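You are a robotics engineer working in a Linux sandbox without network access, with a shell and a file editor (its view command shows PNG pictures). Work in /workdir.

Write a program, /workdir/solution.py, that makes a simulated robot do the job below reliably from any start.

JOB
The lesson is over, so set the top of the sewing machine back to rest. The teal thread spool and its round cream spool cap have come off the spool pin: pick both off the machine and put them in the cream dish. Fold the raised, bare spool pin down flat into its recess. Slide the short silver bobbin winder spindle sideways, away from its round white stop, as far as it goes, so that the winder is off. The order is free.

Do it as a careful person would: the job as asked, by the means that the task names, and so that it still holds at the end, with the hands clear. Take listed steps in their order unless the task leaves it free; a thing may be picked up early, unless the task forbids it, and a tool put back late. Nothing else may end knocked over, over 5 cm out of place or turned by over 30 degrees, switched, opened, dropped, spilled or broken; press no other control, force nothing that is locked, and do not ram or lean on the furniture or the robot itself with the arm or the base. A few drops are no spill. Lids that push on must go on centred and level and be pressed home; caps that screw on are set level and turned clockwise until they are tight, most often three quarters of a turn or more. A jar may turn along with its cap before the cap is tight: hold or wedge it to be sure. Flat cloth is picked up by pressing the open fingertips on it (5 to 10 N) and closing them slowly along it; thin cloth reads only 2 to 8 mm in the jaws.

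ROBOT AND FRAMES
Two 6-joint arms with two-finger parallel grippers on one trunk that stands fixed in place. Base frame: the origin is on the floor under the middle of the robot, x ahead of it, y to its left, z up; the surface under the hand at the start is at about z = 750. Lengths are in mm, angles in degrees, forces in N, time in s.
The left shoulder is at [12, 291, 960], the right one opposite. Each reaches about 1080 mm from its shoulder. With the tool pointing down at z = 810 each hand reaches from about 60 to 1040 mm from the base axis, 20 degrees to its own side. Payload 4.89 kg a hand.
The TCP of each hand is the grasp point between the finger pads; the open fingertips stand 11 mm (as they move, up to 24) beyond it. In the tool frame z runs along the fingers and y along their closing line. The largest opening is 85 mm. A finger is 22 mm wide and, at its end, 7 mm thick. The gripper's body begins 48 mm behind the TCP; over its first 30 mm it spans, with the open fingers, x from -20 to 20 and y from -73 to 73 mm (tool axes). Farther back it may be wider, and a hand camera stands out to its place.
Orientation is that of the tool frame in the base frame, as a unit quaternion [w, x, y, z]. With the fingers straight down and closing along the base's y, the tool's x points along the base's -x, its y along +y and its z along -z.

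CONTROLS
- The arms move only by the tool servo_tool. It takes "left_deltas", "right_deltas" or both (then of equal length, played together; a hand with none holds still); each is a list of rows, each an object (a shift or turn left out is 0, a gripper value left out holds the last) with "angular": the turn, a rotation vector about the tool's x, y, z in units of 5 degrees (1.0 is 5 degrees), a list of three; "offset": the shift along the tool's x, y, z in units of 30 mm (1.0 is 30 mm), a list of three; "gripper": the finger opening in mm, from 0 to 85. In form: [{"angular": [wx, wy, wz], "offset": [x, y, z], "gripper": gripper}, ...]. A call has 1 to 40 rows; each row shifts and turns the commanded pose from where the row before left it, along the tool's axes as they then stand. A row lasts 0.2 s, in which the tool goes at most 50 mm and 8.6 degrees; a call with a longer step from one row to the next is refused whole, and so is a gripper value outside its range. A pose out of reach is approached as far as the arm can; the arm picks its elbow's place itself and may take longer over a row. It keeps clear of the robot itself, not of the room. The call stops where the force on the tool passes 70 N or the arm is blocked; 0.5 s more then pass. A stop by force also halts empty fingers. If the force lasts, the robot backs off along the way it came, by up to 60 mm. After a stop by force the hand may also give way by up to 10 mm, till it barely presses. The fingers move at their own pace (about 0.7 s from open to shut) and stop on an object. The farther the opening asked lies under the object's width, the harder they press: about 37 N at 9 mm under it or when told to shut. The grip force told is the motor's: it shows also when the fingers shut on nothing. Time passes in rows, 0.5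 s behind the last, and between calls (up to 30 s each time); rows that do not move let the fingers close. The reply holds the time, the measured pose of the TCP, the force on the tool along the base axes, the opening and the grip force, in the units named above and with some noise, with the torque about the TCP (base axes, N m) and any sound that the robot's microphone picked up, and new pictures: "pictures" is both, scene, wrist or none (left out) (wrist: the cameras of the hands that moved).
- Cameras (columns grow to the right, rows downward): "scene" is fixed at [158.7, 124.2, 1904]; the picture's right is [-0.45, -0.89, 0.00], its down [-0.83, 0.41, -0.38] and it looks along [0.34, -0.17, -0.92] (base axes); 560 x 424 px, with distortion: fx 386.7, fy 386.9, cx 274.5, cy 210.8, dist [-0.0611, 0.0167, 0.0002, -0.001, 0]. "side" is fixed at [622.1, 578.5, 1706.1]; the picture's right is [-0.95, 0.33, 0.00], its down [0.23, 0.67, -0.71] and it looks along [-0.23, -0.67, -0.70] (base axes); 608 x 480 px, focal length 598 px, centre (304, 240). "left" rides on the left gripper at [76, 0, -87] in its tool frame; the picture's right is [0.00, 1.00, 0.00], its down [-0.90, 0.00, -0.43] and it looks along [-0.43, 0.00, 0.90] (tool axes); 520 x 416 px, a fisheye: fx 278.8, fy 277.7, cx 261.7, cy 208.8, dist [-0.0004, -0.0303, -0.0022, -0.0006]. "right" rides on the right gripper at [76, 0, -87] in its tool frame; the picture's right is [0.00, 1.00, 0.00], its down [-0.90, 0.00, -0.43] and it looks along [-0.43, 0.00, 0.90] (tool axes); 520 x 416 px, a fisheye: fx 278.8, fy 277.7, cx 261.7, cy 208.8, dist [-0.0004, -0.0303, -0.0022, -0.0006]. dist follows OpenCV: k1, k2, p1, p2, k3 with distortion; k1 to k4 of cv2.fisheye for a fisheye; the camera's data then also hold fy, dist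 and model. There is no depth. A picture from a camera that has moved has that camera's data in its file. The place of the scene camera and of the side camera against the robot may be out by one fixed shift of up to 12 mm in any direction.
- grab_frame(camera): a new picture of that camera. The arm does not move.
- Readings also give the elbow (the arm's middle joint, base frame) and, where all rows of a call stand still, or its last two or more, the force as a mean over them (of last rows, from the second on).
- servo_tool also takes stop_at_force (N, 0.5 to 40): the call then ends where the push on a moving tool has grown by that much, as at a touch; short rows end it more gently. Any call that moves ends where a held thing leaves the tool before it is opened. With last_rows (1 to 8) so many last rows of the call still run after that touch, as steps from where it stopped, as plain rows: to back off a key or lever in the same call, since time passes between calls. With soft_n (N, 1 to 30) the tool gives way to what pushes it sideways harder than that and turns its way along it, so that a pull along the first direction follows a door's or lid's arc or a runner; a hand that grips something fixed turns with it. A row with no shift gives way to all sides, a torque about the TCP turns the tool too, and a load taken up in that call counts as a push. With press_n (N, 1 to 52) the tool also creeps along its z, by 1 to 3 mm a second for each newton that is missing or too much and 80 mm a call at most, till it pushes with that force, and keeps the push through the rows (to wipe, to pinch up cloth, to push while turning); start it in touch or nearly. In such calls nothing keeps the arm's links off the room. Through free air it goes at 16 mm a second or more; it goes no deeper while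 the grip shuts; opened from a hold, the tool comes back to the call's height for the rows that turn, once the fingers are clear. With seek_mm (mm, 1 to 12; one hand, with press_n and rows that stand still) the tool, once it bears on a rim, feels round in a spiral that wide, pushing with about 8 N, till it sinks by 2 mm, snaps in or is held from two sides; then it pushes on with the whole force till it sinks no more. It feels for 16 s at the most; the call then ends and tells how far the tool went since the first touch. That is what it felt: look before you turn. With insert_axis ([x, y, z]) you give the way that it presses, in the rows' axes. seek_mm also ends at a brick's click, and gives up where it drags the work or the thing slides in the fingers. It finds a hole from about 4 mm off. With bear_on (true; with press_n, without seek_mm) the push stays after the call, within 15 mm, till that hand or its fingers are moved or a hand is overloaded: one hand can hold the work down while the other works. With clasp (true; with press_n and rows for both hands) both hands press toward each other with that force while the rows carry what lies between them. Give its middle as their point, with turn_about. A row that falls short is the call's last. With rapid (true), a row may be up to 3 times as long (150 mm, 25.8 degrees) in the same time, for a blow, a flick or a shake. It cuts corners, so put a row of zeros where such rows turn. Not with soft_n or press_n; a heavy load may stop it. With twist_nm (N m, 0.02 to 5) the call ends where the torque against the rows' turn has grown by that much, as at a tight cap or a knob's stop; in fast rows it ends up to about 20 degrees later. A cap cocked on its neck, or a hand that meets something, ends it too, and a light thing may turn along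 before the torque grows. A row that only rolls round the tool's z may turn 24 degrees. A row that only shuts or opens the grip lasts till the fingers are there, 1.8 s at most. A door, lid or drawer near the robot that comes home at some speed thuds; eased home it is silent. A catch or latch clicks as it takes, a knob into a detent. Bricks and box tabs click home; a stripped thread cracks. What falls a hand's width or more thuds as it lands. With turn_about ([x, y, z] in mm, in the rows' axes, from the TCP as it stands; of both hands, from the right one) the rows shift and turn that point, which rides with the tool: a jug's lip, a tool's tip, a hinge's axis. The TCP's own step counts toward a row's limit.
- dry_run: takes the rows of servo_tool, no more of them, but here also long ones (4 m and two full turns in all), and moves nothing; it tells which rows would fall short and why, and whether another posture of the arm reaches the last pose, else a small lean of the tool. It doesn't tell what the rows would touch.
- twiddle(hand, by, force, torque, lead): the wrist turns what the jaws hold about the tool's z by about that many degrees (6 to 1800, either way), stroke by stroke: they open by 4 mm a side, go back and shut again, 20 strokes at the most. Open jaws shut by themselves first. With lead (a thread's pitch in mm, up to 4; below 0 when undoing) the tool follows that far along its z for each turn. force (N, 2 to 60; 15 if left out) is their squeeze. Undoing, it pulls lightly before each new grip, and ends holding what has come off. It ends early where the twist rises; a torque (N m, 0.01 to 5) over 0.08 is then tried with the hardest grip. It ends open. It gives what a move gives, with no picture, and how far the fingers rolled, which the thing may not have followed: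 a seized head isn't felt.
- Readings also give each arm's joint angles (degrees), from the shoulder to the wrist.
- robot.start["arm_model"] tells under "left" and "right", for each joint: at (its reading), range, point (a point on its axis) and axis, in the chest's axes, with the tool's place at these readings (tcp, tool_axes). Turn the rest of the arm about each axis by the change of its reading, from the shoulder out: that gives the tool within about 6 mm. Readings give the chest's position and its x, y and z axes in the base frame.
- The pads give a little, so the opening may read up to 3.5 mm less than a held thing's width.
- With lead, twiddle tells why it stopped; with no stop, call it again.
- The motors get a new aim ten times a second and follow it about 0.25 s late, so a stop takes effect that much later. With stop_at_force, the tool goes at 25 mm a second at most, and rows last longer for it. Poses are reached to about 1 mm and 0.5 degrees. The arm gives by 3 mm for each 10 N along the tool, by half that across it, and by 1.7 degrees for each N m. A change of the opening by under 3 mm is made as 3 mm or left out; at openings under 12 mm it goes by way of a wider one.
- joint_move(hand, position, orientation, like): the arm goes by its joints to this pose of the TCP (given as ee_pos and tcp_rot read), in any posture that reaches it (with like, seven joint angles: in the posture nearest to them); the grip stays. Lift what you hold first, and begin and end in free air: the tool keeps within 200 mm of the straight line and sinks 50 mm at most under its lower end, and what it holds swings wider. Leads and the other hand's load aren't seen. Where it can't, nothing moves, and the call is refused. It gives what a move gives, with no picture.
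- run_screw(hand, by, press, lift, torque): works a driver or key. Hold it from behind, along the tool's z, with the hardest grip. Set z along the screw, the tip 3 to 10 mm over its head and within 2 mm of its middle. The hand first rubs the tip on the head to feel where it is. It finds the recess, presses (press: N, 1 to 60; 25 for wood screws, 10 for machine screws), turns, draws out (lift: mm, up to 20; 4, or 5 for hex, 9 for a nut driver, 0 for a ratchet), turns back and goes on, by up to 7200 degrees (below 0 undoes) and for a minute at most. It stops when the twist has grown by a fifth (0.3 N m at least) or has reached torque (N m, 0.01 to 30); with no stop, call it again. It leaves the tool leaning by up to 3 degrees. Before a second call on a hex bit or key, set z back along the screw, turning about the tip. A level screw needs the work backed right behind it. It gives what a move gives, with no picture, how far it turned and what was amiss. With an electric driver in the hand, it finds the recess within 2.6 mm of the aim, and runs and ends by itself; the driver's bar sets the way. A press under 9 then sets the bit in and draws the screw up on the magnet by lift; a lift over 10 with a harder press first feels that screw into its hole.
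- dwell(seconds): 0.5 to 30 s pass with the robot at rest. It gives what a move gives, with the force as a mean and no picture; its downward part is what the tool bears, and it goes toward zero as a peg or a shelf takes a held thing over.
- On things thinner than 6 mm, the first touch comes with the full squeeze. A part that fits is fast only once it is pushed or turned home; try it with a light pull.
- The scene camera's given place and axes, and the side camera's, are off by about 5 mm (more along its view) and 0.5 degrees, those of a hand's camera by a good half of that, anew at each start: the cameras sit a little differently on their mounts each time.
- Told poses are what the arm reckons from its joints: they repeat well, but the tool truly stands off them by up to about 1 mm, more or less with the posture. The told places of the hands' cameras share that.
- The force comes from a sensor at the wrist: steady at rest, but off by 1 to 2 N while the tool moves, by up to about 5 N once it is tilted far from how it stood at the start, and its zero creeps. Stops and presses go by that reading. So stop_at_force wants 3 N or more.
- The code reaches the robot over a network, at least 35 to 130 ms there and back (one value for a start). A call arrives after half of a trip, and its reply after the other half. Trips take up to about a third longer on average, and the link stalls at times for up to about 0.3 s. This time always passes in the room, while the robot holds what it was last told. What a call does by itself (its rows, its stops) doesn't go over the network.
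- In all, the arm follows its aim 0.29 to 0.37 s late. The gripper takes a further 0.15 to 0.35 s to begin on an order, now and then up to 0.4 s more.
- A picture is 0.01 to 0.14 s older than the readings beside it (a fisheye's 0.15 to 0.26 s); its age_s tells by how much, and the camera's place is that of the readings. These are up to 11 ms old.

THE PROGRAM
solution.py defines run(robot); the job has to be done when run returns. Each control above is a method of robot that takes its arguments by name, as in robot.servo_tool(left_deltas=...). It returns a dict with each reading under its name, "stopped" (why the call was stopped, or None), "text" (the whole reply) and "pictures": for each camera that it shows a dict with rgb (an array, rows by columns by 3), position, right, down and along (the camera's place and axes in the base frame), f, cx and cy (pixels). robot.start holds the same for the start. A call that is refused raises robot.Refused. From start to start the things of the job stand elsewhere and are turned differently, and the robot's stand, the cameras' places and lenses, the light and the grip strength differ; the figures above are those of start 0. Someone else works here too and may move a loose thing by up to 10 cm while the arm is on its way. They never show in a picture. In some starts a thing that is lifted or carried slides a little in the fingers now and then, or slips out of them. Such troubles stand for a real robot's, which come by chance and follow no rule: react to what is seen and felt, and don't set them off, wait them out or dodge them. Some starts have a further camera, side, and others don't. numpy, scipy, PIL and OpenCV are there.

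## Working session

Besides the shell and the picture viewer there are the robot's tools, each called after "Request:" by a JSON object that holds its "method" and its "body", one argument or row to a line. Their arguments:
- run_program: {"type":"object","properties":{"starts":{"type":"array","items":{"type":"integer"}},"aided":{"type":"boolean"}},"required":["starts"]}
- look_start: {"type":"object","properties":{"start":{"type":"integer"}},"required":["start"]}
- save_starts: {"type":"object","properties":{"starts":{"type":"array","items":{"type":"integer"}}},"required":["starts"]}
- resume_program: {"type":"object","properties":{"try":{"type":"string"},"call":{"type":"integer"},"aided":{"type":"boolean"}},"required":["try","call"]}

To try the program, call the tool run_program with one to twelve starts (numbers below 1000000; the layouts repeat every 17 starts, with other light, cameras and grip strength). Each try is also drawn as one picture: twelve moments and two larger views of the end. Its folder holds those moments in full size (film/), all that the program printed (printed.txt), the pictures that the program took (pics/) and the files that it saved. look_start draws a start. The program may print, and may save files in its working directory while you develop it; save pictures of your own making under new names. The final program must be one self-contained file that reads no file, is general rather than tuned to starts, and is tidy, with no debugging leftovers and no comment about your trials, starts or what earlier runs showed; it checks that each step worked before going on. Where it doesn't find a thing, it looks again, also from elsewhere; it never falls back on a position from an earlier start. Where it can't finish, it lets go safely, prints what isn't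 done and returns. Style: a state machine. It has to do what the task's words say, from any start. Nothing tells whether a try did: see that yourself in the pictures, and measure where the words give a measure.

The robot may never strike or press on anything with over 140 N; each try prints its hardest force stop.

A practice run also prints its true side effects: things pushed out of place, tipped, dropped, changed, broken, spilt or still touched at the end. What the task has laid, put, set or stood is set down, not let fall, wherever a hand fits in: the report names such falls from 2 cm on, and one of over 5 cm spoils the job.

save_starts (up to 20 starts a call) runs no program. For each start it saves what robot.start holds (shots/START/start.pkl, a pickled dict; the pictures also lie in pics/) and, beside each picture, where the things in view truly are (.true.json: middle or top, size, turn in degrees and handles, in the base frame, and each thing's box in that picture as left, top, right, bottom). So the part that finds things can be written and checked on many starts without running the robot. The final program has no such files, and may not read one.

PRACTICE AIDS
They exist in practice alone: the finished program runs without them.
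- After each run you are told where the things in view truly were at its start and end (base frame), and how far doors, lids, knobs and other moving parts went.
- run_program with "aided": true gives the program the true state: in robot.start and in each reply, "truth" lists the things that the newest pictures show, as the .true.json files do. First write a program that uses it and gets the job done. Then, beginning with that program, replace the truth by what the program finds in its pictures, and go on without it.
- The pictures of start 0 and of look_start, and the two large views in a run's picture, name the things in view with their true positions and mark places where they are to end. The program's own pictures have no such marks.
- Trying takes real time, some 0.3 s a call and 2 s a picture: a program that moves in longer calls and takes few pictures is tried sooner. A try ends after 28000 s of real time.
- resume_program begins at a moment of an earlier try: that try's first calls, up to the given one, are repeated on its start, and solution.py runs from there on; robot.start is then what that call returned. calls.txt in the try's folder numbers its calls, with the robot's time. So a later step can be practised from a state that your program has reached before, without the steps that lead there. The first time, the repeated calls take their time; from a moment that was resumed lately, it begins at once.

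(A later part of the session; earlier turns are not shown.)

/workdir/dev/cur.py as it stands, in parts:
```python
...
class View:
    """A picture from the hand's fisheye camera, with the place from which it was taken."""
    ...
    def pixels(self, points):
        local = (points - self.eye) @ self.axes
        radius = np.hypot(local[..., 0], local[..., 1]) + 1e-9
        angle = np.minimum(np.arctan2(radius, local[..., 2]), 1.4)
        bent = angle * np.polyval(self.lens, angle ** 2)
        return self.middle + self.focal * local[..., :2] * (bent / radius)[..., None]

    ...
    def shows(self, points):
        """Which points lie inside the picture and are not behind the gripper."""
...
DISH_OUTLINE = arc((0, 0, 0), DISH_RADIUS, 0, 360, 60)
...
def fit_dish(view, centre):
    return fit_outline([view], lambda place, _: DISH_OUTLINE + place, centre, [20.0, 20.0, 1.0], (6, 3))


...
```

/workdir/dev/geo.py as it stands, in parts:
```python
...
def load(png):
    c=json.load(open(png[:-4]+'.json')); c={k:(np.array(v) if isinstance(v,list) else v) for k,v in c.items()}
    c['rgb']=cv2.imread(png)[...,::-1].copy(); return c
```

Request:
{"method": "run_program", "body": {
  "starts": [5,3,7,8,9,10,11,12],
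  "aided": true
}}

```text
start 5: the program ran to its end; ended at 318 s after 227 calls; force stops 0; side effects: none; picture: runs/020_start5/film.png
truly, at the start (base frame, mm): spool cap middle [628.0, 29.0, 1025.0], turned 90.0 degrees; button dish middle [444.0, 140.0, 767.0], turned -95.0 degrees; thread spool middle [626.0, -29.0, 1031.0], turned 180.0 degrees; spool pin middle [628.0, -55.0, 1080.0], turned to 80.0 degrees (shut 0.0, open 80.0); bobbin winder middle [594.0, -119.0, 1045.0], slid to 7.0 (shut 0.0, open 7.0); thread tension dial middle [558.0, 105.0, 1020.0], turned to 41.1 degrees (shut 0.0, open 110.0); needle position dial middle [558.0, 18.0, 1020.0], turned to 24.0 degrees (shut 0.0, open 48.0); winder spindle middle [594.0, -119.0, 1054.0], turned to 0.0 degrees (shut 0.0, open 360.0); stitch width dial middle [559.0, -93.0, 1020.0], turned to -0.0 degrees (shut 0.0, open 88.0); stitch length dial middle [531.0, -90.0, 984.0], turned to 100.0 degrees (shut 0.0, open 200.0); carrying handle middle [641.0, 7.0, 1040.0], turned to -0.0 degrees (shut 0.0, open 90.0); handwheel middle [604.0, -203.0, 987.0], turned to -0.0 degrees (shut 0.0, open 360.0); stitch selector dial middle [531.0, -121.0, 904.0], turned to 60.0 degrees (shut 0.0, open 180.0); reverse lever middle [532.0, -73.0, 910.0], slid to -0.0 (shut 0.0, open 20.0)
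truly, at the end (base frame, mm): spool cap middle [465.0, 140.0, 767.0], turned 100.0 degrees; button dish middle [445.0, 140.0, 767.0], turned -95.0 degrees; thread spool middle [436.0, 139.0, 770.0], turned 1.0 degrees; spool pin middle [628.0, -23.0, 1042.0], turned to -0.0 degrees (shut 0.0, open 80.0); bobbin winder middle [594.0, -112.0, 1045.0], slid to 0.0 (shut 0.0, open 7.0); needle position dial middle [558.0, 18.0, 1020.0], turned to 24.0 degrees (shut 0.0, open 48.0); winder spindle middle [594.0, -112.0, 1054.0], turned to 0.1 degrees (shut 0.0, open 360.0); stitch width dial middle [559.0, -93.0, 1020.0], turned to -0.0 degrees (shut 0.0, open 88.0); thread tension dial middle [558.0, 105.0, 1020.0], turned to 41.1 degrees (shut 0.0, open 110.0); carrying handle middle [641.0, 7.0, 1040.0], turned to -0.0 degrees (shut 0.0, open 90.0); stitch length dial middle [531.0, -90.0, 984.0], turned to 100.0 degrees (shut 0.0, open 200.0); thread take-up lever middle [541.0, 151.0, 1022.0], slid to 0.2 (shut 0.0, open 34.0); reverse lever middle [532.0, -73.0, 910.0], slid to -0.0 (shut 0.0, open 20.0); handwheel middle [604.0, -203.0, 987.0], turned to -0.0 degrees (shut 0.0, open 360.0); stitch selector dial middle [531.0, -121.0, 904.0], turned to 60.0 degrees (shut 0.0, open 180.0); sewing machine middle [600.0, 0.0, 902.0], turned -90.0 degrees
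truly, parts that move: spool pin turns from 0 (shut) to 80 (open) degrees: 80 at the start, -0 to 80 on the way, -0 at the end; bobbin winder slides from 0 (shut) to 7 (open) mm: 7 at the start, -0 to 7 on the way, 0 at the end; thread tension dial turns from 0 (shut) to 110 (open) degrees: 41.1 at the start, 41.1 to 41.1 on the way, 41.1 at the end; needle position dial turns from 0 (shut) to 48 (open) degrees: 24 at the start, 24 to 24 on the way, 24 at the end; winder spindle turns from 0 (shut) to 360 (open) degrees: 0 at the start, 0 to 0.2 on the way, 0.1 at the end; stitch width dial turns from 0 (shut) to 88 (open) degrees: -0 at the start, -0 to -0 on the way, -0 at the end; stitch length dial turns from 0 (shut) to 200 (open) degrees: 100 at the start, 100 to 100 on the way, 100 at the end; carrying handle turns from 0 (shut) to 90 (open) degrees: -0 at the start, -0 to -0 on the way, -0 at the end
inject cap 2 0.4
PICK: injected slip
PLACE: the dish is no longer under the hand
All done.

start 3: the program ran to its end; ended at 311 s after 201 calls; force stops 0; side effects: spool teal was dropped, not set down; thread spool was let fall 20 cm into its place; picture: runs/020_start3/film.png
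truly, at the start (base frame, mm): spool cap middle [678.0, 79.0, 1025.0], turned 90.0 degrees; button dish middle [477.0, 179.0, 767.0], turned 77.0 degrees; thread spool middle [676.0, 21.0, 1030.0], turned 180.0 degrees; spool pin middle [678.0, -5.0, 1080.0], turned to 80.0 degrees (shut 0.0, open 80.0); bobbin winder middle [644.0, -69.0, 1045.0], slid to 7.0 (shut 0.0, open 7.0); thread tension dial middle [608.0, 155.0, 1020.0], turned to 41.1 degrees (shut 0.0, open 110.0); needle position dial middle [608.0, 68.0, 1020.0], turned to 24.0 degrees (shut 0.0, open 48.0); winder spindle middle [644.0, -69.0, 1054.0], turned to 0.0 degrees (shut 0.0, open 360.0); stitch width dial middle [609.0, -43.0, 1020.0], turned to -0.0 degrees (shut 0.0, open 88.0); stitch length dial middle [581.0, -40.0, 984.0], turned to 100.0 degrees (shut 0.0, open 200.0); carrying handle middle [691.0, 57.0, 1040.0], turned to -0.0 degrees (shut 0.0, open 90.0)
truly, at the end (base frame, mm): spool cap middle [497.0, 178.0, 764.0], turned 89.0 degrees; button dish middle [477.0, 178.0, 767.0], turned 77.0 degrees; thread spool middle [462.0, 179.0, 770.0], turned 0.0 degrees; spool pin middle [678.0, 27.0, 1042.0], turned to -0.0 degrees (shut 0.0, open 80.0); bobbin winder middle [644.0, -63.0, 1045.0], slid to 0.0 (shut 0.0, open 7.0); needle position dial middle [609.0, 68.0, 1020.0], turned to 24.0 degrees (shut 0.0, open 48.0); winder spindle middle [644.0, -63.0, 1054.0], turned to 1.4 degrees (shut 0.0, open 360.0); stitch width dial middle [609.0, -43.0, 1020.0], turned to -0.0 degrees (shut 0.0, open 88.0); thread tension dial middle [608.0, 155.0, 1020.0], turned to 41.1 degrees (shut 0.0, open 110.0); carrying handle middle [691.0, 57.0, 1040.0], turned to -0.0 degrees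 (shut 0.0, open 90.0); stitch length dial middle [581.0, -40.0, 984.0], turned to 100.0 degrees (shut 0.0, open 200.0); thread take-up lever middle [591.0, 201.0, 1022.0], slid to 0.2 (shut 0.0, open 34.0); reverse lever middle [582.0, -23.0, 910.0], slid to -0.0 (shut 0.0, open 20.0); handwheel middle [655.0, -153.0, 987.0], turned to -0.0 degrees (shut 0.0, open 360.0); stitch selector dial middle [581.0, -71.0, 904.0], turned to 60.0 degrees (shut 0.0, open 180.0); sewing machine middle [650.0, 50.0, 902.0], turned -90.0 degrees
truly, parts that move: spool pin turns from 0 (shut) to 80 (open) degrees: 80 at the start, -0 to 80 on the way, -0 at the end; bobbin winder slides from 0 (shut) to 7 (open) mm: 7 at the start, -0 to 7 on the way, 0 at the end; thread tension dial turns from 0 (shut) to 110 (open) degrees: 41.1 at the start, 41.1 to 41.1 on the way, 41.1 at the end; needle position dial turns from 0 (shut) to 48 (open) degrees: 24 at the start, 24 to 24 on the way, 24 at the end; winder spindle turns from 0 (shut) to 360 (open) degrees: 0 at the start, 0 to 1.4 on the way, 1.4 at the end; stitch width dial turns from 0 (shut) to 88 (open) degrees: -0 at the start, -0 to -0 on the way, -0 at the end; stitch length dial turns from 0 (shut) to 200 (open) degrees: 100 at the start, 100 to 100 on the way, 100 at the end; carrying handle turns from 0 (shut) to 90 (open) degrees: -0 at the start, -0 to -0 on the way, -0 at the end
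inject spool 3 0.8
CARRY: injected slip
All done.

start 7: the program ran to its end; ended at 270 s after 177 calls; force stops 0; side effects: spool cap was dropped, not set down; spool cap was let fall 21 cm into its place; picture: runs/020_start7/film.png
truly, at the start (base frame, mm): spool cap middle [678.0, 79.0, 1025.0], turned 90.0 degrees; button dish middle [470.0, 94.0, 767.0], turned 165.0 degrees; thread spool middle [676.0, 21.0, 1030.0], turned 180.0 degrees; spool pin middle [678.0, -5.0, 1080.0], turned to 80.0 degrees (shut 0.0, open 80.0); winder spindle middle [644.0, -69.0, 1054.0], turned to 0.0 degrees (shut 0.0, open 360.0); stitch width dial middle [609.0, -43.0, 1020.0], turned to -0.0 degrees (shut 0.0, open 88.0); stitch length dial middle [581.0, -40.0, 984.0], turned to 100.0 degrees (shut 0.0, open 200.0); thread tension dial middle [608.0, 155.0, 1020.0], turned to 41.1 degrees (shut 0.0, open 110.0); handwheel middle [654.0, -153.0, 987.0], turned to -0.0 degrees (shut 0.0, open 360.0); needle position dial middle [608.0, 68.0, 1020.0], turned to 24.0 degrees (shut 0.0, open 48.0)
truly, at the end (base frame, mm): spool cap middle [497.0, 83.0, 767.0], turned 86.0 degrees; button dish middle [470.0, 94.0, 767.0], turned 165.0 degrees; thread spool middle [454.0, 94.0, 769.0], turned -2.0 degrees; spool pin middle [678.0, 27.0, 1042.0], turned to -0.0 degrees (shut 0.0, open 80.0); bobbin winder middle [644.0, -63.0, 1045.0], slid to 0.0 (shut 0.0, open 7.0); needle position dial middle [609.0, 68.0, 1020.0], turned to 24.0 degrees (shut 0.0, open 48.0); winder spindle middle [644.0, -63.0, 1054.0], turned to 0.9 degrees (shut 0.0, open 360.0); stitch width dial middle [609.0, -43.0, 1020.0], turned to -0.0 degrees (shut 0.0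, open 88.0); thread tension dial middle [608.0, 155.0, 1020.0], turned to 41.1 degrees (shut 0.0, open 110.0); carrying handle middle [691.0, 57.0, 1040.0], turned to -0.0 degrees (shut 0.0, open 90.0); stitch length dial middle [581.0, -40.0, 984.0], turned to 100.0 degrees (shut 0.0, open 200.0); thread take-up lever middle [591.0, 201.0, 1022.0], slid to 0.2 (shut 0.0, open 34.0); reverse lever middle [582.0, -23.0, 910.0], slid to -0.0 (shut 0.0, open 20.0); handwheel middle [655.0, -153.0, 987.0], turned to -0.0 degrees (shut 0.0, open 360.0); stitch selector dial middle [581.0, -71.0, 904.0], turned to 60.0 degrees (shut 0.0, open 180.0); sewing machine middle [650.0, 50.0, 902.0], turned -90.0 degrees
truly, parts that move: spool pin turns from 0 (shut) to 80 (open) degrees: 80 at the start, -0 to 80 on the way, -0 at the end; winder spindle turns from 0 (shut) to 360 (open) degrees: 0 at the start, 0 to 0.9 on the way, 0.9 at the end; stitch width dial turns from 0 (shut) to 88 (open) degrees: -0 at the start, -0 to -0 on the way, -0 at the end; stitch length dial turns from 0 (shut) to 200 (open) degrees: 100 at the start, 100 to 100 on the way, 100 at the end; thread tension dial turns from 0 (shut) to 110 (open) degrees: 41.1 at the start, 41.1 to 41.1 on the way, 41.1 at the end; handwheel turns from 0 (shut) to 360 (open) degrees: -0 at the start, -0 to -0 on the way, -0 at the end; needle position dial turns from 0 (shut) to 48 (open) degrees: 24 at the start, 24 to 24 on the way, 24 at the end; carrying handle turns from 0 (shut) to 90 (open) degrees: -0 at the start, -0 to -0 on the way, -0 at the end
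inject cap 3 0.75
CARRY: injected slip
All done.

start 8: the program ran to its end; ended at 324 s after 206 calls; force stops 0; side effects: spool teal was dropped, not set down; thread spool was let fall 15 cm into its place; picture: runs/020_start8/film.png
truly, at the start (base frame, mm): spool cap middle [728.0, 129.0, 1025.0], turned 90.0 degrees; button dish middle [499.0, -86.0, 767.0], turned 81.0 degrees; thread spool middle [726.0, 71.0, 1030.0], turned 180.0 degrees; spool pin middle [728.0, 45.0, 1080.0], turned to 80.0 degrees (shut 0.0, open 80.0); thread tension dial middle [658.0, 205.0, 1020.0], turned to 41.1 degrees (shut 0.0, open 110.0); winder spindle middle [694.0, -19.0, 1054.0], turned to 0.0 degrees (shut 0.0, open 360.0); needle position dial middle [658.0, 118.0, 1020.0], turned to 24.0 degrees (shut 0.0, open 48.0); stitch width dial middle [659.0, 7.0, 1020.0], turned to -0.0 degrees (shut 0.0, open 88.0); stitch length dial middle [631.0, 10.0, 984.0], turned to 100.0 degrees (shut 0.0, open 200.0)
truly, at the end (base frame, mm): spool cap middle [520.0, -85.0, 764.0], turned 103.0 degrees; button dish middle [499.0, -86.0, 767.0], turned 81.0 degrees; thread spool middle [486.0, -87.0, 769.0], turned -179.0 degrees; spool pin middle [728.0, 77.0, 1042.0], turned to -0.0 degrees (shut 0.0, open 80.0); bobbin winder middle [694.0, -13.0, 1045.0], slid to 0.0 (shut 0.0, open 7.0); needle position dial middle [659.0, 118.0, 1020.0], turned to 24.0 degrees (shut 0.0, open 48.0); winder spindle middle [694.0, -13.0, 1054.0], turned to 1.4 degrees (shut 0.0, open 360.0); stitch width dial middle [659.0, 7.0, 1020.0], turned to -0.0 degrees (shut 0.0, open 88.0); thread tension dial middle [658.0, 205.0, 1020.0], turned to 41.1 degrees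 (shut 0.0, open 110.0); carrying handle middle [741.0, 107.0, 1040.0], turned to -0.0 degrees (shut 0.0, open 90.0); stitch length dial middle [631.0, 10.0, 984.0], turned to 100.0 degrees (shut 0.0, open 200.0); thread take-up lever middle [641.0, 251.0, 1022.0], slid to 0.2 (shut 0.0, open 34.0); reverse lever middle [632.0, 27.0, 910.0], slid to -0.0 (shut 0.0, open 20.0); handwheel middle [705.0, -103.0, 987.0], turned to 0.0 degrees (shut 0.0, open 360.0); stitch selector dial middle [631.0, -21.0, 904.0], turned to 60.0 degrees (shut 0.0, open 180.0); sewing machine middle [700.0, 100.0, 902.0], turned -90.0 degrees
truly, parts that move: spool pin turns from 0 (shut) to 80 (open) degrees: 80 at the start, -0 to 80 on the way, -0 at the end; thread tension dial turns from 0 (shut) to 110 (open) degrees: 41.1 at the start, 41.1 to 41.1 on the way, 41.1 at the end; winder spindle turns from 0 (shut) to 360 (open) degrees: 0 at the start, 0 to 1.4 on the way, 1.4 at the end; needle position dial turns from 0 (shut) to 48 (open) degrees: 24 at the start, 24 to 24 on the way, 24 at the end; stitch width dial turns from 0 (shut) to 88 (open) degrees: -0 at the start, -0 to -0 on the way, -0 at the end; stitch length dial turns from 0 (shut) to 200 (open) degrees: 100 at the start, 100 to 100 on the way, 100 at the end; carrying handle turns from 0 (shut) to 90 (open) degrees: -0 at the start, -0 to -0 on the way, -0 at the end; handwheel turns from 0 (shut) to 360 (open) degrees: -0 at the start, -0 to -0 on the way, 0 at the end
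inject spool 4 0.05
PLACE: injected slip
All done.

start 9: the program ran to its end; ended at 292 s after 206 calls; force stops 0; side effects: spool cap was dropped, not set down; spool cap was let fall 16 cm into its place; picture: runs/020_start9/film.png
truly, at the start (base frame, mm): spool cap middle [678.0, 79.0, 1025.0], turned 90.0 degrees; button dish middle [478.0, 83.0, 767.0], turned -92.0 degrees; thread spool middle [676.0, 21.0, 1030.0], turned 180.0 degrees; spool pin middle [678.0, -5.0, 1080.0], turned to 80.0 degrees (shut 0.0, open 80.0); thread tension dial middle [608.0, 155.0, 1020.0], turned to 41.1 degrees (shut 0.0, open 110.0); needle position dial middle [608.0, 68.0, 1020.0], turned to 24.0 degrees (shut 0.0, open 48.0); winder spindle middle [644.0, -69.0, 1054.0], turned to 0.0 degrees (shut 0.0, open 360.0); stitch width dial middle [609.0, -43.0, 1020.0], turned to -0.0 degrees (shut 0.0, open 88.0); stitch length dial middle [581.0, -40.0, 984.0], turned to 100.0 degrees (shut 0.0, open 200.0); carrying handle middle [691.0, 57.0, 1040.0], turned to -0.0 degrees (shut 0.0, open 90.0)
truly, at the end (base frame, mm): spool cap middle [502.0, 83.0, 768.0], turned 76.0 degrees; button dish middle [480.0, 83.0, 767.0], turned -93.0 degrees; thread spool middle [463.0, 84.0, 770.0], turned 180.0 degrees; spool pin middle [678.0, 27.0, 1042.0], turned to -0.0 degrees (shut 0.0, open 80.0); bobbin winder middle [644.0, -62.0, 1045.0], slid to 0.0 (shut 0.0, open 7.0); needle position dial middle [608.0, 68.0, 1020.0], turned to 24.0 degrees (shut 0.0, open 48.0); winder spindle middle [644.0, -62.0, 1054.0], turned to 0.5 degrees (shut 0.0, open 360.0); stitch width dial middle [609.0, -43.0, 1020.0], turned to -0.0 degrees (shut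 0.0, open 88.0); thread tension dial middle [608.0, 155.0, 1020.0], turned to 41.1 degrees (shut 0.0, open 110.0); carrying handle middle [691.0, 57.0, 1040.0], turned to -0.0 degrees (shut 0.0, open 90.0); stitch length dial middle [581.0, -40.0, 984.0], turned to 100.0 degrees (shut 0.0, open 200.0); thread take-up lever middle [591.0, 201.0, 1022.0], slid to 0.2 (shut 0.0, open 34.0); reverse lever middle [582.0, -23.0, 910.0], slid to -0.0 (shut 0.0, open 20.0); handwheel middle [654.0, -153.0, 987.0], turned to -0.0 degrees (shut 0.0, open 360.0); stitch selector dial middle [581.0, -71.0, 904.0], turned to 60.0 degrees (shut 0.0, open 180.0); sewing machine middle [650.0, 50.0, 902.0], turned -90.0 degrees
truly, parts that move: spool pin turns from 0 (shut) to 80 (open) degrees: 80 at the start, -0 to 80 on the way, -0 at the end; thread tension dial turns from 0 (shut) to 110 (open) degrees: 41.1 at the start, 41.1 to 41.1 on the way, 41.1 at the end; needle position dial turns from 0 (shut) to 48 (open) degrees: 24 at the start, 24 to 24 on the way, 24 at the end; winder spindle turns from 0 (shut) to 360 (open) degrees: 0 at the start, 0 to 0.5 on the way, 0.5 at the end; stitch width dial turns from 0 (shut) to 88 (open) degrees: -0 at the start, -0 to -0 on the way, -0 at the end; stitch length dial turns from 0 (shut) to 200 (open) degrees: 100 at the start, 100 to 100 on the way, 100 at the end; carrying handle turns from 0 (shut) to 90 (open) degrees: -0 at the start, -0 to -0 on the way, -0 at the end; handwheel turns from 0 (shut) to 360 (open) degrees: -0 at the start, -0 to -0 on the way, -0 at the end
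inject cap 4 0.05
PLACE: injected slip
All done.

start 10: the program ran to its end; ended at 437 s after 306 calls; force stops 0; side effects: none; picture: runs/020_start10/film.png
truly, at the start (base frame, mm): spool cap middle [728.0, 79.0, 1025.0], turned 90.0 degrees; button dish middle [524.0, -20.0, 767.0], turned -11.0 degrees; thread spool middle [726.0, 21.0, 1030.0], turned 180.0 degrees; spool pin middle [728.0, -5.0, 1080.0], turned to 80.0 degrees (shut 0.0, open 80.0); bobbin winder middle [694.0, -69.0, 1045.0], slid to 7.0 (shut 0.0, open 7.0); stitch width dial middle [659.0, -43.0, 1020.0], turned to -0.0 degrees (shut 0.0, open 88.0); winder spindle middle [694.0, -69.0, 1054.0], turned to 0.0 degrees (shut 0.0, open 360.0); stitch length dial middle [631.0, -40.0, 984.0], turned to 100.0 degrees (shut 0.0, open 200.0); thread tension dial middle [658.0, 155.0, 1020.0], turned to 41.1 degrees (shut 0.0, open 110.0); needle position dial middle [658.0, 68.0, 1020.0], turned to 24.0 degrees (shut 0.0, open 48.0)
truly, at the end (base frame, mm): spool cap middle [866.0, 619.0, 761.0], turned 116.0 degrees; button dish middle [524.0, -20.0, 767.0], turned -11.0 degrees; thread spool middle [509.0, -20.0, 770.0], turned 1.0 degrees; spool pin middle [728.0, 27.0, 1042.0], turned to -0.0 degrees (shut 0.0, open 80.0); bobbin winder middle [694.0, -63.0, 1045.0], slid to 0.0 (shut 0.0, open 7.0); needle position dial middle [658.0, 68.0, 1020.0], turned to 24.0 degrees (shut 0.0, open 48.0); winder spindle middle [694.0, -63.0, 1054.0], turned to 0.6 degrees (shut 0.0, open 360.0); stitch width dial middle [659.0, -43.0, 1020.0], turned to -0.0 degrees (shut 0.0, open 88.0); thread tension dial middle [658.0, 155.0, 1020.0], turned to 41.1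 degrees (shut 0.0, open 110.0); carrying handle middle [741.0, 57.0, 1040.0], turned to -0.0 degrees (shut 0.0, open 90.0); stitch length dial middle [631.0, -40.0, 984.0], turned to 100.0 degrees (shut 0.0, open 200.0); thread take-up lever middle [641.0, 201.0, 1022.0], slid to 0.2 (shut 0.0, open 34.0); reverse lever middle [632.0, -23.0, 910.0], slid to -0.0 (shut 0.0, open 20.0); handwheel middle [705.0, -153.0, 987.0], turned to -0.0 degrees (shut 0.0, open 360.0); stitch selector dial middle [631.0, -71.0, 904.0], turned to 60.0 degrees (shut 0.0, open 180.0); sewing machine middle [700.0, 50.0, 902.0], turned -90.0 degrees
truly, parts that move: spool pin turns from 0 (shut) to 80 (open) degrees: 80 at the start, -0 to 80 on the way, -0 at the end; bobbin winder slides from 0 (shut) to 7 (open) mm: 7 at the start, -0 to 7 on the way, 0 at the end; stitch width dial turns from 0 (shut) to 88 (open) degrees: -0 at the start, -0 to -0 on the way, -0 at the end; winder spindle turns from 0 (shut) to 360 (open) degrees: 0 at the start, 0 to 0.6 on the way, 0.6 at the end; stitch length dial turns from 0 (shut) to 200 (open) degrees: 100 at the start, 100 to 100 on the way, 100 at the end; thread tension dial turns from 0 (shut) to 110 (open) degrees: 41.1 at the start, 41.1 to 41.1 on the way, 41.1 at the end; needle position dial turns from 0 (shut) to 48 (open) degrees: 24 at the start, 24 to 24 on the way, 24 at the end; carrying handle turns from 0 (shut) to 90 (open) degrees: -0 at the start, -0 to -0 on the way, -0 at the end
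inject cap 3 0.35
CARRY: injected slip
Not done: put the spool cap in the dish.

start 11: the program ran to its end; ended at 386 s after 304 calls; force stops 0; side effects: spool teal on the floor; picture: runs/020_start11/film.png
truly, at the start (base frame, mm): spool cap middle [678.0, 79.0, 1025.0], turned 90.0 degrees; button dish middle [480.0, 191.0, 767.0], turned 93.0 degrees; thread spool middle [676.0, 21.0, 1030.0], turned 180.0 degrees; spool pin middle [678.0, -5.0, 1080.0], turned to 80.0 degrees (shut 0.0, open 80.0); stitch width dial middle [609.0, -42.0, 1020.0], turned to -0.0 degrees (shut 0.0, open 88.0); thread tension dial middle [608.0, 155.0, 1020.0], turned to 41.1 degrees (shut 0.0, open 110.0); stitch length dial middle [581.0, -40.0, 984.0], turned to 100.0 degrees (shut 0.0, open 200.0); needle position dial middle [608.0, 68.0, 1020.0], turned to 24.0 degrees (shut 0.0, open 48.0); handwheel middle [654.0, -153.0, 987.0], turned to -0.0 degrees (shut 0.0, open 360.0)
truly, at the end (base frame, mm): spool cap middle [500.0, 191.0, 764.0], turned 100.0 degrees; button dish middle [480.0, 191.0, 767.0], turned 93.0 degrees; thread spool middle [445.0, 113.0, 13.0], turned -67.0 degrees; spool pin middle [678.0, 27.0, 1042.0], turned to -0.0 degrees (shut 0.0, open 80.0); bobbin winder middle [644.0, -62.0, 1045.0], slid to 0.0 (shut 0.0, open 7.0); needle position dial middle [608.0, 68.0, 1020.0], turned to 24.0 degrees (shut 0.0, open 48.0); winder spindle middle [644.0, -62.0, 1054.0], turned to 0.1 degrees (shut 0.0, open 360.0); stitch width dial middle [609.0, -42.0, 1020.0], turned to -0.0 degrees (shut 0.0, open 88.0); thread tension dial middle [608.0, 155.0, 1020.0], turned to 41.1 degrees (shut 0.0, open 110.0); carrying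 handle middle [691.0, 58.0, 1040.0], turned to -0.0 degrees (shut 0.0, open 90.0); stitch length dial middle [581.0, -40.0, 984.0], turned to 100.0 degrees (shut 0.0, open 200.0); thread take-up lever middle [591.0, 201.0, 1022.0], slid to 0.2 (shut 0.0, open 34.0); reverse lever middle [582.0, -23.0, 910.0], slid to -0.0 (shut 0.0, open 20.0); handwheel middle [654.0, -153.0, 987.0], turned to 0.0 degrees (shut 0.0, open 360.0); stitch selector dial middle [581.0, -71.0, 904.0], turned to 60.0 degrees (shut 0.0, open 180.0); sewing machine middle [650.0, 50.0, 902.0], turned -90.0 degrees
truly, parts that move: spool pin turns from 0 (shut) to 80 (open) degrees: 80 at the start, -0 to 80 on the way, -0 at the end; stitch width dial turns from 0 (shut) to 88 (open) degrees: -0 at the start, -0 to -0 on the way, -0 at the end; thread tension dial turns from 0 (shut) to 110 (open) degrees: 41.1 at the start, 41.1 to 41.1 on the way, 41.1 at the end; stitch length dial turns from 0 (shut) to 200 (open) degrees: 100 at the start, 100 to 100 on the way, 100 at the end; needle position dial turns from 0 (shut) to 48 (open) degrees: 24 at the start, 24 to 24 on the way, 24 at the end; handwheel turns from 0 (shut) to 360 (open) degrees: -0 at the start, -0 to -0 on the way, 0 at the end; carrying handle turns from 0 (shut) to 90 (open) degrees: -0 at the start, -0 to -0 on the way, -0 at the end; reverse lever slides from 0 (shut) to 20 (open) mm: -0 at the start, -0 to -0 on the way, -0 at the end
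inject spool 3 0.25
CARRY: injected slip
Not done: put the thread spool in the dish.

start 12: the program ran to its end; ended at 308 s after 209 calls; force stops 0; side effects: none; picture: runs/020_start12/film.png
truly, at the start (base frame, mm): spool cap middle [678.0, 29.0, 1025.0], turned 90.0 degrees; button dish middle [479.0, -56.0, 767.0], turned 101.0 degrees; thread spool middle [676.0, -29.0, 1031.0], turned 180.0 degrees; spool pin middle [678.0, -55.0, 1080.0], turned to 80.0 degrees (shut 0.0, open 80.0); bobbin winder middle [644.0, -119.0, 1045.0], slid to 7.0 (shut 0.0, open 7.0); thread tension dial middle [608.0, 105.0, 1020.0], turned to 41.1 degrees (shut 0.0, open 110.0); needle position dial middle [608.0, 18.0, 1020.0], turned to 24.0 degrees (shut 0.0, open 48.0); winder spindle middle [644.0, -119.0, 1054.0], turned to 0.0 degrees (shut 0.0, open 360.0); stitch width dial middle [609.0, -92.0, 1020.0], turned to -0.0 degrees (shut 0.0, open 88.0); stitch length dial middle [581.0, -90.0, 984.0], turned to 100.0 degrees (shut 0.0, open 200.0); carrying handle middle [691.0, 8.0, 1040.0], turned to -0.0 degrees (shut 0.0, open 90.0)
truly, at the end (base frame, mm): spool cap middle [500.0, -57.0, 764.0], turned 95.0 degrees; button dish middle [479.0, -57.0, 767.0], turned 101.0 degrees; thread spool middle [464.0, -58.0, 770.0], turned -1.0 degrees; spool pin middle [678.0, -23.0, 1042.0], turned to -0.0 degrees (shut 0.0, open 80.0); bobbin winder middle [644.0, -112.0, 1045.0], slid to 0.0 (shut 0.0, open 7.0); needle position dial middle [608.0, 18.0, 1020.0], turned to 24.0 degrees (shut 0.0, open 48.0); winder spindle middle [644.0, -112.0, 1054.0], turned to 1.1 degrees (shut 0.0, open 360.0); stitch width dial middle [609.0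, -92.0, 1020.0], turned to -0.0 degrees (shut 0.0, open 88.0); thread tension dial middle [608.0, 105.0, 1020.0], turned to 41.1 degrees (shut 0.0, open 110.0); carrying handle middle [691.0, 8.0, 1040.0], turned to -0.0 degrees (shut 0.0, open 90.0); stitch length dial middle [581.0, -90.0, 984.0], turned to 100.0 degrees (shut 0.0, open 200.0); thread take-up lever middle [591.0, 151.0, 1022.0], slid to 0.2 (shut 0.0, open 34.0); reverse lever middle [582.0, -73.0, 910.0], slid to -0.0 (shut 0.0, open 20.0); handwheel middle [655.0, -203.0, 987.0], turned to 0.0 degrees (shut 0.0, open 360.0); stitch selector dial middle [581.0, -121.0, 904.0], turned to 60.0 degrees (shut 0.0, open 180.0); sewing machine middle [650.0, 0.0, 902.0], turned -90.0 degrees
truly, parts that move: spool pin turns from 0 (shut) to 80 (open) degrees: 80 at the start, -0 to 80 on the way, -0 at the end; bobbin winder slides from 0 (shut) to 7 (open) mm: 7 at the start, -0 to 7 on the way, 0 at the end; thread tension dial turns from 0 (shut) to 110 (open) degrees: 41.1 at the start, 41.1 to 41.1 on the way, 41.1 at the end; needle position dial turns from 0 (shut) to 48 (open) degrees: 24 at the start, 24 to 24 on the way, 24 at the end; winder spindle turns from 0 (shut) to 360 (open) degrees: 0 at the start, 0 to 1.1 on the way, 1.1 at the end; stitch width dial turns from 0 (shut) to 88 (open) degrees: -0 at the start, -0 to -0 on the way, -0 at the end; stitch length dial turns from 0 (shut) to 200 (open) degrees: 100 at the start, 100 to 100 on the way, 100 at the end; carrying handle turns from 0 (shut) to 90 (open) degrees: -0 at the start, -0 to -0 on the way, -0 at the end
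inject spool 2 0.6
DRAG: stopped in row 2 (left hand): the held thing left the tool; the commanded pose is now the measured one
PICK: injected slip
All done.
```

```bash
cd /workdir && for s in 3 7 8 9; do echo "== $s"; grep -v "^      " runs/020_start$s/msg.txt | grep -v "^CHOOSE" | sed -n '/drop at/,$p' | head -14 | cut -c1-170; done
```

```text
== 3
  ! drop at [-168.8  163.1  -63. ]
RECOVER ['spool'] t=82 call 53
SURVEY ['spool'] t=85 call 55
  # machine [ 678.1  -11.6 1044.1] 0.22 mount [ 2.7  0.8  0.5 -0.3  0.1 -0.3] dish [476.4 177.3 784.2]
LOCATE ['spool'] t=101 call 68
  # found own [-201.6  193.6 -274.5] from dish [ -0.2   1.8 -13.7] head 66 rise 0.01 err [-0.3  0.2 -0.4]
  # plan_grasp (66, -20, 23.6, '[-201.6  193.6 -278.5]', 10.5)
PICK ['spool'] t=110 call 75
CARRY ['spool'] t=127 call 82
PLACE ['spool'] t=130 call 85
LOCATE ['spool'] t=146 call 93
  # found own [-214.3  191.2 -274.5] from dish [-12.2  -0.7 -13.8] head 91 rise -0.00 err [ 0.  -0.3 -0.4]
LOCATE ['cap'] t=154 call 100
  # found own [ -0.2 101.7 -20. ] from dish [202.3 -89.3 240.7] head 0 rise 1.00 err [-0.5  0.1 -0.9]
== 7
  ! drop at [-164.9   98.8  -54.4]
RECOVER ['cap'] t=157 call 100
SURVEY ['cap'] t=160 call 102
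  # machine [ 678.7  -11.4 1043.9] 0.23 mount [ 1.3  0.5 -1.7 -0.   0.   0.2] dish [470.   93.2 784.2]
LOCATE ['cap'] t=175 call 115
  # found own [-182.9   96.  -281. ] from dish [ 25.6 -10.7 -20.1] head 0 rise 1.00 err [-1.6  0.9 -4.1]
  # plan_grasp None
INSPECT ['pin'] t=185 call 123
  # pin_angle None
FOLD ['pin'] t=192 call 127
INSPECT ['pin'] t=210 call 134
  # pin_angle -1.6269142469876807
INSPECT ['winder'] t=217 call 139
  # winder_gap 8.0
== 8
  ! drop at [-229.5 -123.4 -112.4]
RECOVER ['spool'] t=88 call 56
SURVEY ['spool'] t=91 call 58
  # machine [ 728.    38.  1043.8] 0.19 mount [-1.4 -1.9 -3.7 -0.2  0.1 -0.1] dish [498.6 -86.3 784. ]
LOCATE ['spool'] t=107 call 72
  # found own [-228.4 -133.7 -274.5] from dish [  2.3 -10.2 -14.1] head 88 rise 0.01 err [-1.  -0.4 -0.7]
  # plan_grasp (88, -20, 23.6, '[-228.4 -133.7 -278.5]', 4.5)
PICK ['spool'] t=117 call 79
CARRY ['spool'] t=134 call 86
PLACE ['spool'] t=138 call 89
LOCATE ['spool'] t=155 call 97
  # found own [-245.9 -124.2 -274.5] from dish [-15.   -1.  -13.9] head 91 rise 0.01 err [-0.5  0.  -0.7]
LOCATE ['cap'] t=163 call 104
  # found own [  2.6 103.6 -20. ] from dish [232.8 227.6 240.6] head 0 rise 1.00 err [-0.7 -0.4 -1.2]
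== 9
  ! drop at [-200.6   96.9 -112.2]
RECOVER ['cap'] t=147 call 100
SURVEY ['cap'] t=149 call 102
  # machine [ 677.2  -11.2 1044. ] 0.14 mount [-0.4  1.5 -0.   0.2  0.3 -0.2] dish [476.5  82.7 784.2]
LOCATE ['cap'] t=164 call 115
  # found own [-181.5   96.7 -281. ] from dish [ 19.1   1.3 -20.5] head -180 rise -1.00 err [-1.5  0.1 -4. ]
  # plan_grasp (0, -20, 20.8, '[-181.5   96.7 -281. ]', 3.2)
PICK ['cap'] t=174 call 123
CARRY ['cap'] t=190 call 131
PLACE ['cap'] t=191 call 134
LOCATE ['cap'] t=204 call 142
  # found own [-175.6   96.  -281. ] from dish [ 23.    0.4 -20.5] head -180 rise -1.00 err [-0.6  1.4 -5. ]
INSPECT ['pin'] t=210 call 149
  # pin_angle None
```

```bash
cd /workdir && echo "== 5"; sed -n '/drop at/,/INSPECT/p' runs/020_start5/msg.txt | sed -n '/^LOCATE/,$p' | cut -c1-150 | head -75
```

```text
== 5
LOCATE ['cap'] t=159 call 112
      c113 n12 - own [ 14.4  29.4 115.1] F [ 0.5 -0.6 -0.4] open 85.1 gf 0 
      c114 n1 - own [ 14.6  29.4 114.4] F [ 0.6 -0.5 -0.7] open 85.1 gf 0 
      pic 20
      c116 n3 - own [ 28.5 124.6 115. ] F [-0.9 -1.1 -0.1] open 85.1 gf 0 
      c117 n1 - own [ 28.4 124.6 114.9] F [-0.3 -1.3 -0.5] open 85.1 gf 0 
      pic 21
  # found own [  0.7  79.4 -20. ] from dish [ 185.6 -120.7  239.8] head -180 rise -1.00 err [-0.3  0.3 -1.1]
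  # plan_grasp (0, -20, 20.8, '[  0.7  79.4 -20. ]', 3.5)
PICK ['cap'] t=166 call 118
      c119 n1 - own [ 31.6 124.2 102.4] F [-0.1 -0.8 -0.3] open 31.1 gf 0 
      c120 n3 - own [-37.3  79.7  83.4] F [-0.4 -0.6 -1.1] open 31.1 gf 0 
      c121 n4 - own [-8.2 79.5  3. ] F [-0.1 -0.8 -0.2] open 30.8 gf 0 
      c122 n13 3.0 own [  0.6  79.5 -19.7] F [ 0.8 -0.7  0.2] open 30.8 gf 0 
      c123 n1 - own [  0.6  79.7 -19.7] F [ 1.  -1.1  2. ] open 22.3 gf 42 
      c124 n3 - own [ 0.4 79.5  6.9] F [ 0.2 -0.6 -0.9] open 22.3 gf 42 
      c125 n6 - own [-36.5  79.5 110.8] F [ 0.1 -1.1 -0.6] open 22.3 gf 42 
CARRY ['cap'] t=182 call 125
      c126 n1 - own [-36.5  79.5 114.6] F [ 0.4 -1.2 -0.8] open 22.3 gf 42 
      c127 n5 - own [-184.7  200.4  115.6] F [ 0.8 -1.  -0.9] open 22.3 gf 42 
      c128 n6 - own [-185.4  201.1 -106.7] F [ 0.4 -1.2 -0.1] open 22.3 gf 42 
      c129 n1 - own [-185.4  201.1 -106.7] F [ 0.5 -0.9 -0.3] open 22.3 gf 42 
      pic 22
PLACE ['cap'] t=188 call 130
      c131 n3 - own [-185.   200.9 -215.5] F [ 0.1 -1.2 -0.2] open 22.0 gf 41 
      c132 n1 - own [-185.   201.  -215.4] F [-0.1 -1.   0.2] open 22.0 gf 41 
      pic 23
      c134 n1 - own [-162.7  202.6 -215.3] F [ 0.3 -0.8 -0.9] open 22.0 gf 42 
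      c135 n1 - own [-162.3  201.2 -245.8] F [ 0.3 -1.1 -0.4] open 22.0 gf 41 
      c136 n39 3.0 own [-162.9  200.4 -275.9] F [-0.4 -1.2  1.3] open 22.0 gf 42 stopped in row 23 : FORCE; the commanded pose now lies on the row's l
      c137 n1 - own [-162.9  200.4 -275.8] F [ 0.1 -0.6  1.4] open 22.0 gf 41 
      pic 24
RECOVER ['cap'] t=198 call 138
      c139 n1 - own [-162.8  200.4 -275.8] F [-0.3 -0.9  1.3] open 22.0 gf 41 
      c140 n5 - own [-162.6  201.3 -216.2] F [ 0.6 -0.6 -0.6] open 22.0 gf 41 
CARRY ['cap'] t=200 call 140
      c141 n3 - own [-185.5  202.3 -107.7] F [-0.5 -1.1 -1. ] open 22.0 gf 42 
      c142 n1 - own [-185.5  202.3 -107.7] F [-0.2 -1.  -0.4] open 22.0 gf 42 
      pic 25
PLACE ['cap'] t=204 call 143
      c144 n3 - own [-183.8  201.3 -214.2] F [-0.2 -0.7 -0.4] open 22.0 gf 42 
      c145 n1 - own [-183.6  201.4 -215. ] F [ 0.3 -0.8 -0.6] open 22.0 gf 41 
      pic 26
      c147 n1 - own [-162.1  200.9 -215.2] F [ 0.2 -1.1 -0.1] open 22.0 gf 42 
      c148 n1 - own [-161.2  202.  -245.3] F [-0.2 -1.  -0.2] open 22.0 gf 42 
      c149 n39 3.0 own [-161.3  202.  -276.1] F [-0.3 -1.2  1.3] open 22.0 gf 42 stopped in row 24 : FORCE; the commanded pose now lies on the row's l
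      c150 n1 - own [-161.4  202.1 -275.5] F [ 0.5 -1.3  0.2] open 29.2 gf 0 
      c151 n5 - own [-161.4  201.9 -195.7] F [ 0.2 -0.9 -1.2] open 29.2 gf 0 
LOCATE ['cap'] t=217 call 151
      c152 n3 - own [-175.6  156.8 -155.7] F [-0.3  0.3 -0.9] open 29.2 gf 0 
      c153 n1 - own [-175.6  156.9 -142.4] F [-0.3  0.2 -0.9] open 85.1 gf 0 
      c154 n1 - own [-175.6  156.9 -142.4] F [-0.6  0.  -0.8] open 85.1 gf 0 
      pic 27
      c156 n3 - own [-175.   248.5 -161. ] F [ 0.2 -0.3 -0.4] open 85.1 gf 0 
      c157 n1 - own [-175.   248.2 -161.1] F [ 0.1 -0.1 -0.8] open 85.1 gf 0 
      pic 28
  # found own [-163.9  202.2 -276.4] from dish [ 19.9   0.5 -15.8] head -180 rise -1.00 err [-1.3  0.4  0.5]
CHOOSE ['pin'] t=223 call 158
INSPECT ['pin'] t=223 call 158
```

```bash
cd /workdir && python - <<'E'
import cv2,numpy as np,pickle,sys
sys.path.insert(0,'dev')
from cur import *
L=pickle.load(open('runs/020_start5/log.pkl','rb'))
ims=[]
for i in (23,24,27,28):
    st,p,tr,names,op,m,dish,mount=L[i]
    v=View(p,op,mount); c,q=fit_dish(v,dish); print(i,st,c-dish,q, v.shows((DISH_OUTLINE+dish).mean(axis=1)).mean())
    im=p['rgb'][:,:,::-1].copy()
    pts=(DISH_OUTLINE+dish).mean(axis=1)
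    for px,s in zip(v.pixels(pts),v.shows(pts)): cv2.circle(im,tuple(int(a) for a in px),1,(0,255,0) if s else (0,0,255),-1)
    ims.append(im)
cv2.imwrite('/tmp/a.png',np.vstack([np.hstack(ims[:2]),np.hstack(ims[2:])]))
E
grep -n -A8 "^DRAG" runs/020_start12/msg.txt | head -12 | cut -c1-170; grep -h -A6 "^DRAG \['spool" runs/01[789]_start*/msg.txt runs/020_start*/msg.txt | grep " n15 " | awk '{print $(NF-2),$NF}' | tr '\n' ';'
```

```text
23 place [ 0.39199764  0.30564821 -0.95452634] 0.9166666666666666 0.8
24 place [-0.88711995 -1.42591644  0.26046172] 0.2 0.6166666666666667
27 locate [ 0.21777037 -0.47170697  0.91206527] 1.0 1.0
28 locate [-0.11609923  0.70134198 -0.38176064] 1.0 1.0
31:DRAG ['spool'] t=37 call 27
32-      c28 n1 - own [ 30.4  76.7 101.6] F [-1.8  0.5  0.7] open 14.4 gf 0 
33-      c29 n12 - own [ -0.3  58.8 106.6] F [ 0.3  0.7 -0.2] open 14.4 gf 0 
34-      c30 n4 - own [-1.3 26.1 14.8] F [ 0.1  0.7 -0.5] open 14.4 gf 0 
35-      c31 n11 3.0 own [-1.8 19.6 -1.6] F [ 0.  -0.1  0.3] open 14.7 gf 0 stopped in row 11 : FORCE; the commanded pose now lies on the row's line, as far along as the 
36-      c32 n15 - own [-5.  44.4 -1.6] F [ 0.5 -4.9 10.1] open 14.1 gf 12 
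37-      c33 n2 - own [-4.5 63.2 39.4] F [-1.   0.  -0.7] open 13.5 gf 0 stopped in row 2 : the held thing left the tool; the commanded pose is now the measured one
38-RECOVER ['spool'] t=51 call 33
39-      c34 n1 - own [-4.7 63.  39.3] F [-0.3  0.  -1.4] open 13.5 gf 0 
--
148:DRAG ['cap'] t=166 call 118
149-      c119 n1 - own [ 30.4 149.2 101.3] F [-1.5  0.  -0.2] open 14.1 gf 0 
15.2 2;15.3 2;15.2 2;15.2 2;15.2 3;14.8 2;14.7 2;14.8 2;15.3 3;15.1 4;15.2 2;15.6 3;15.6 3;15.2 2;14.1 12;14.8 2;15.7 3;14.5 2;15.7 3;15.2 2;
```

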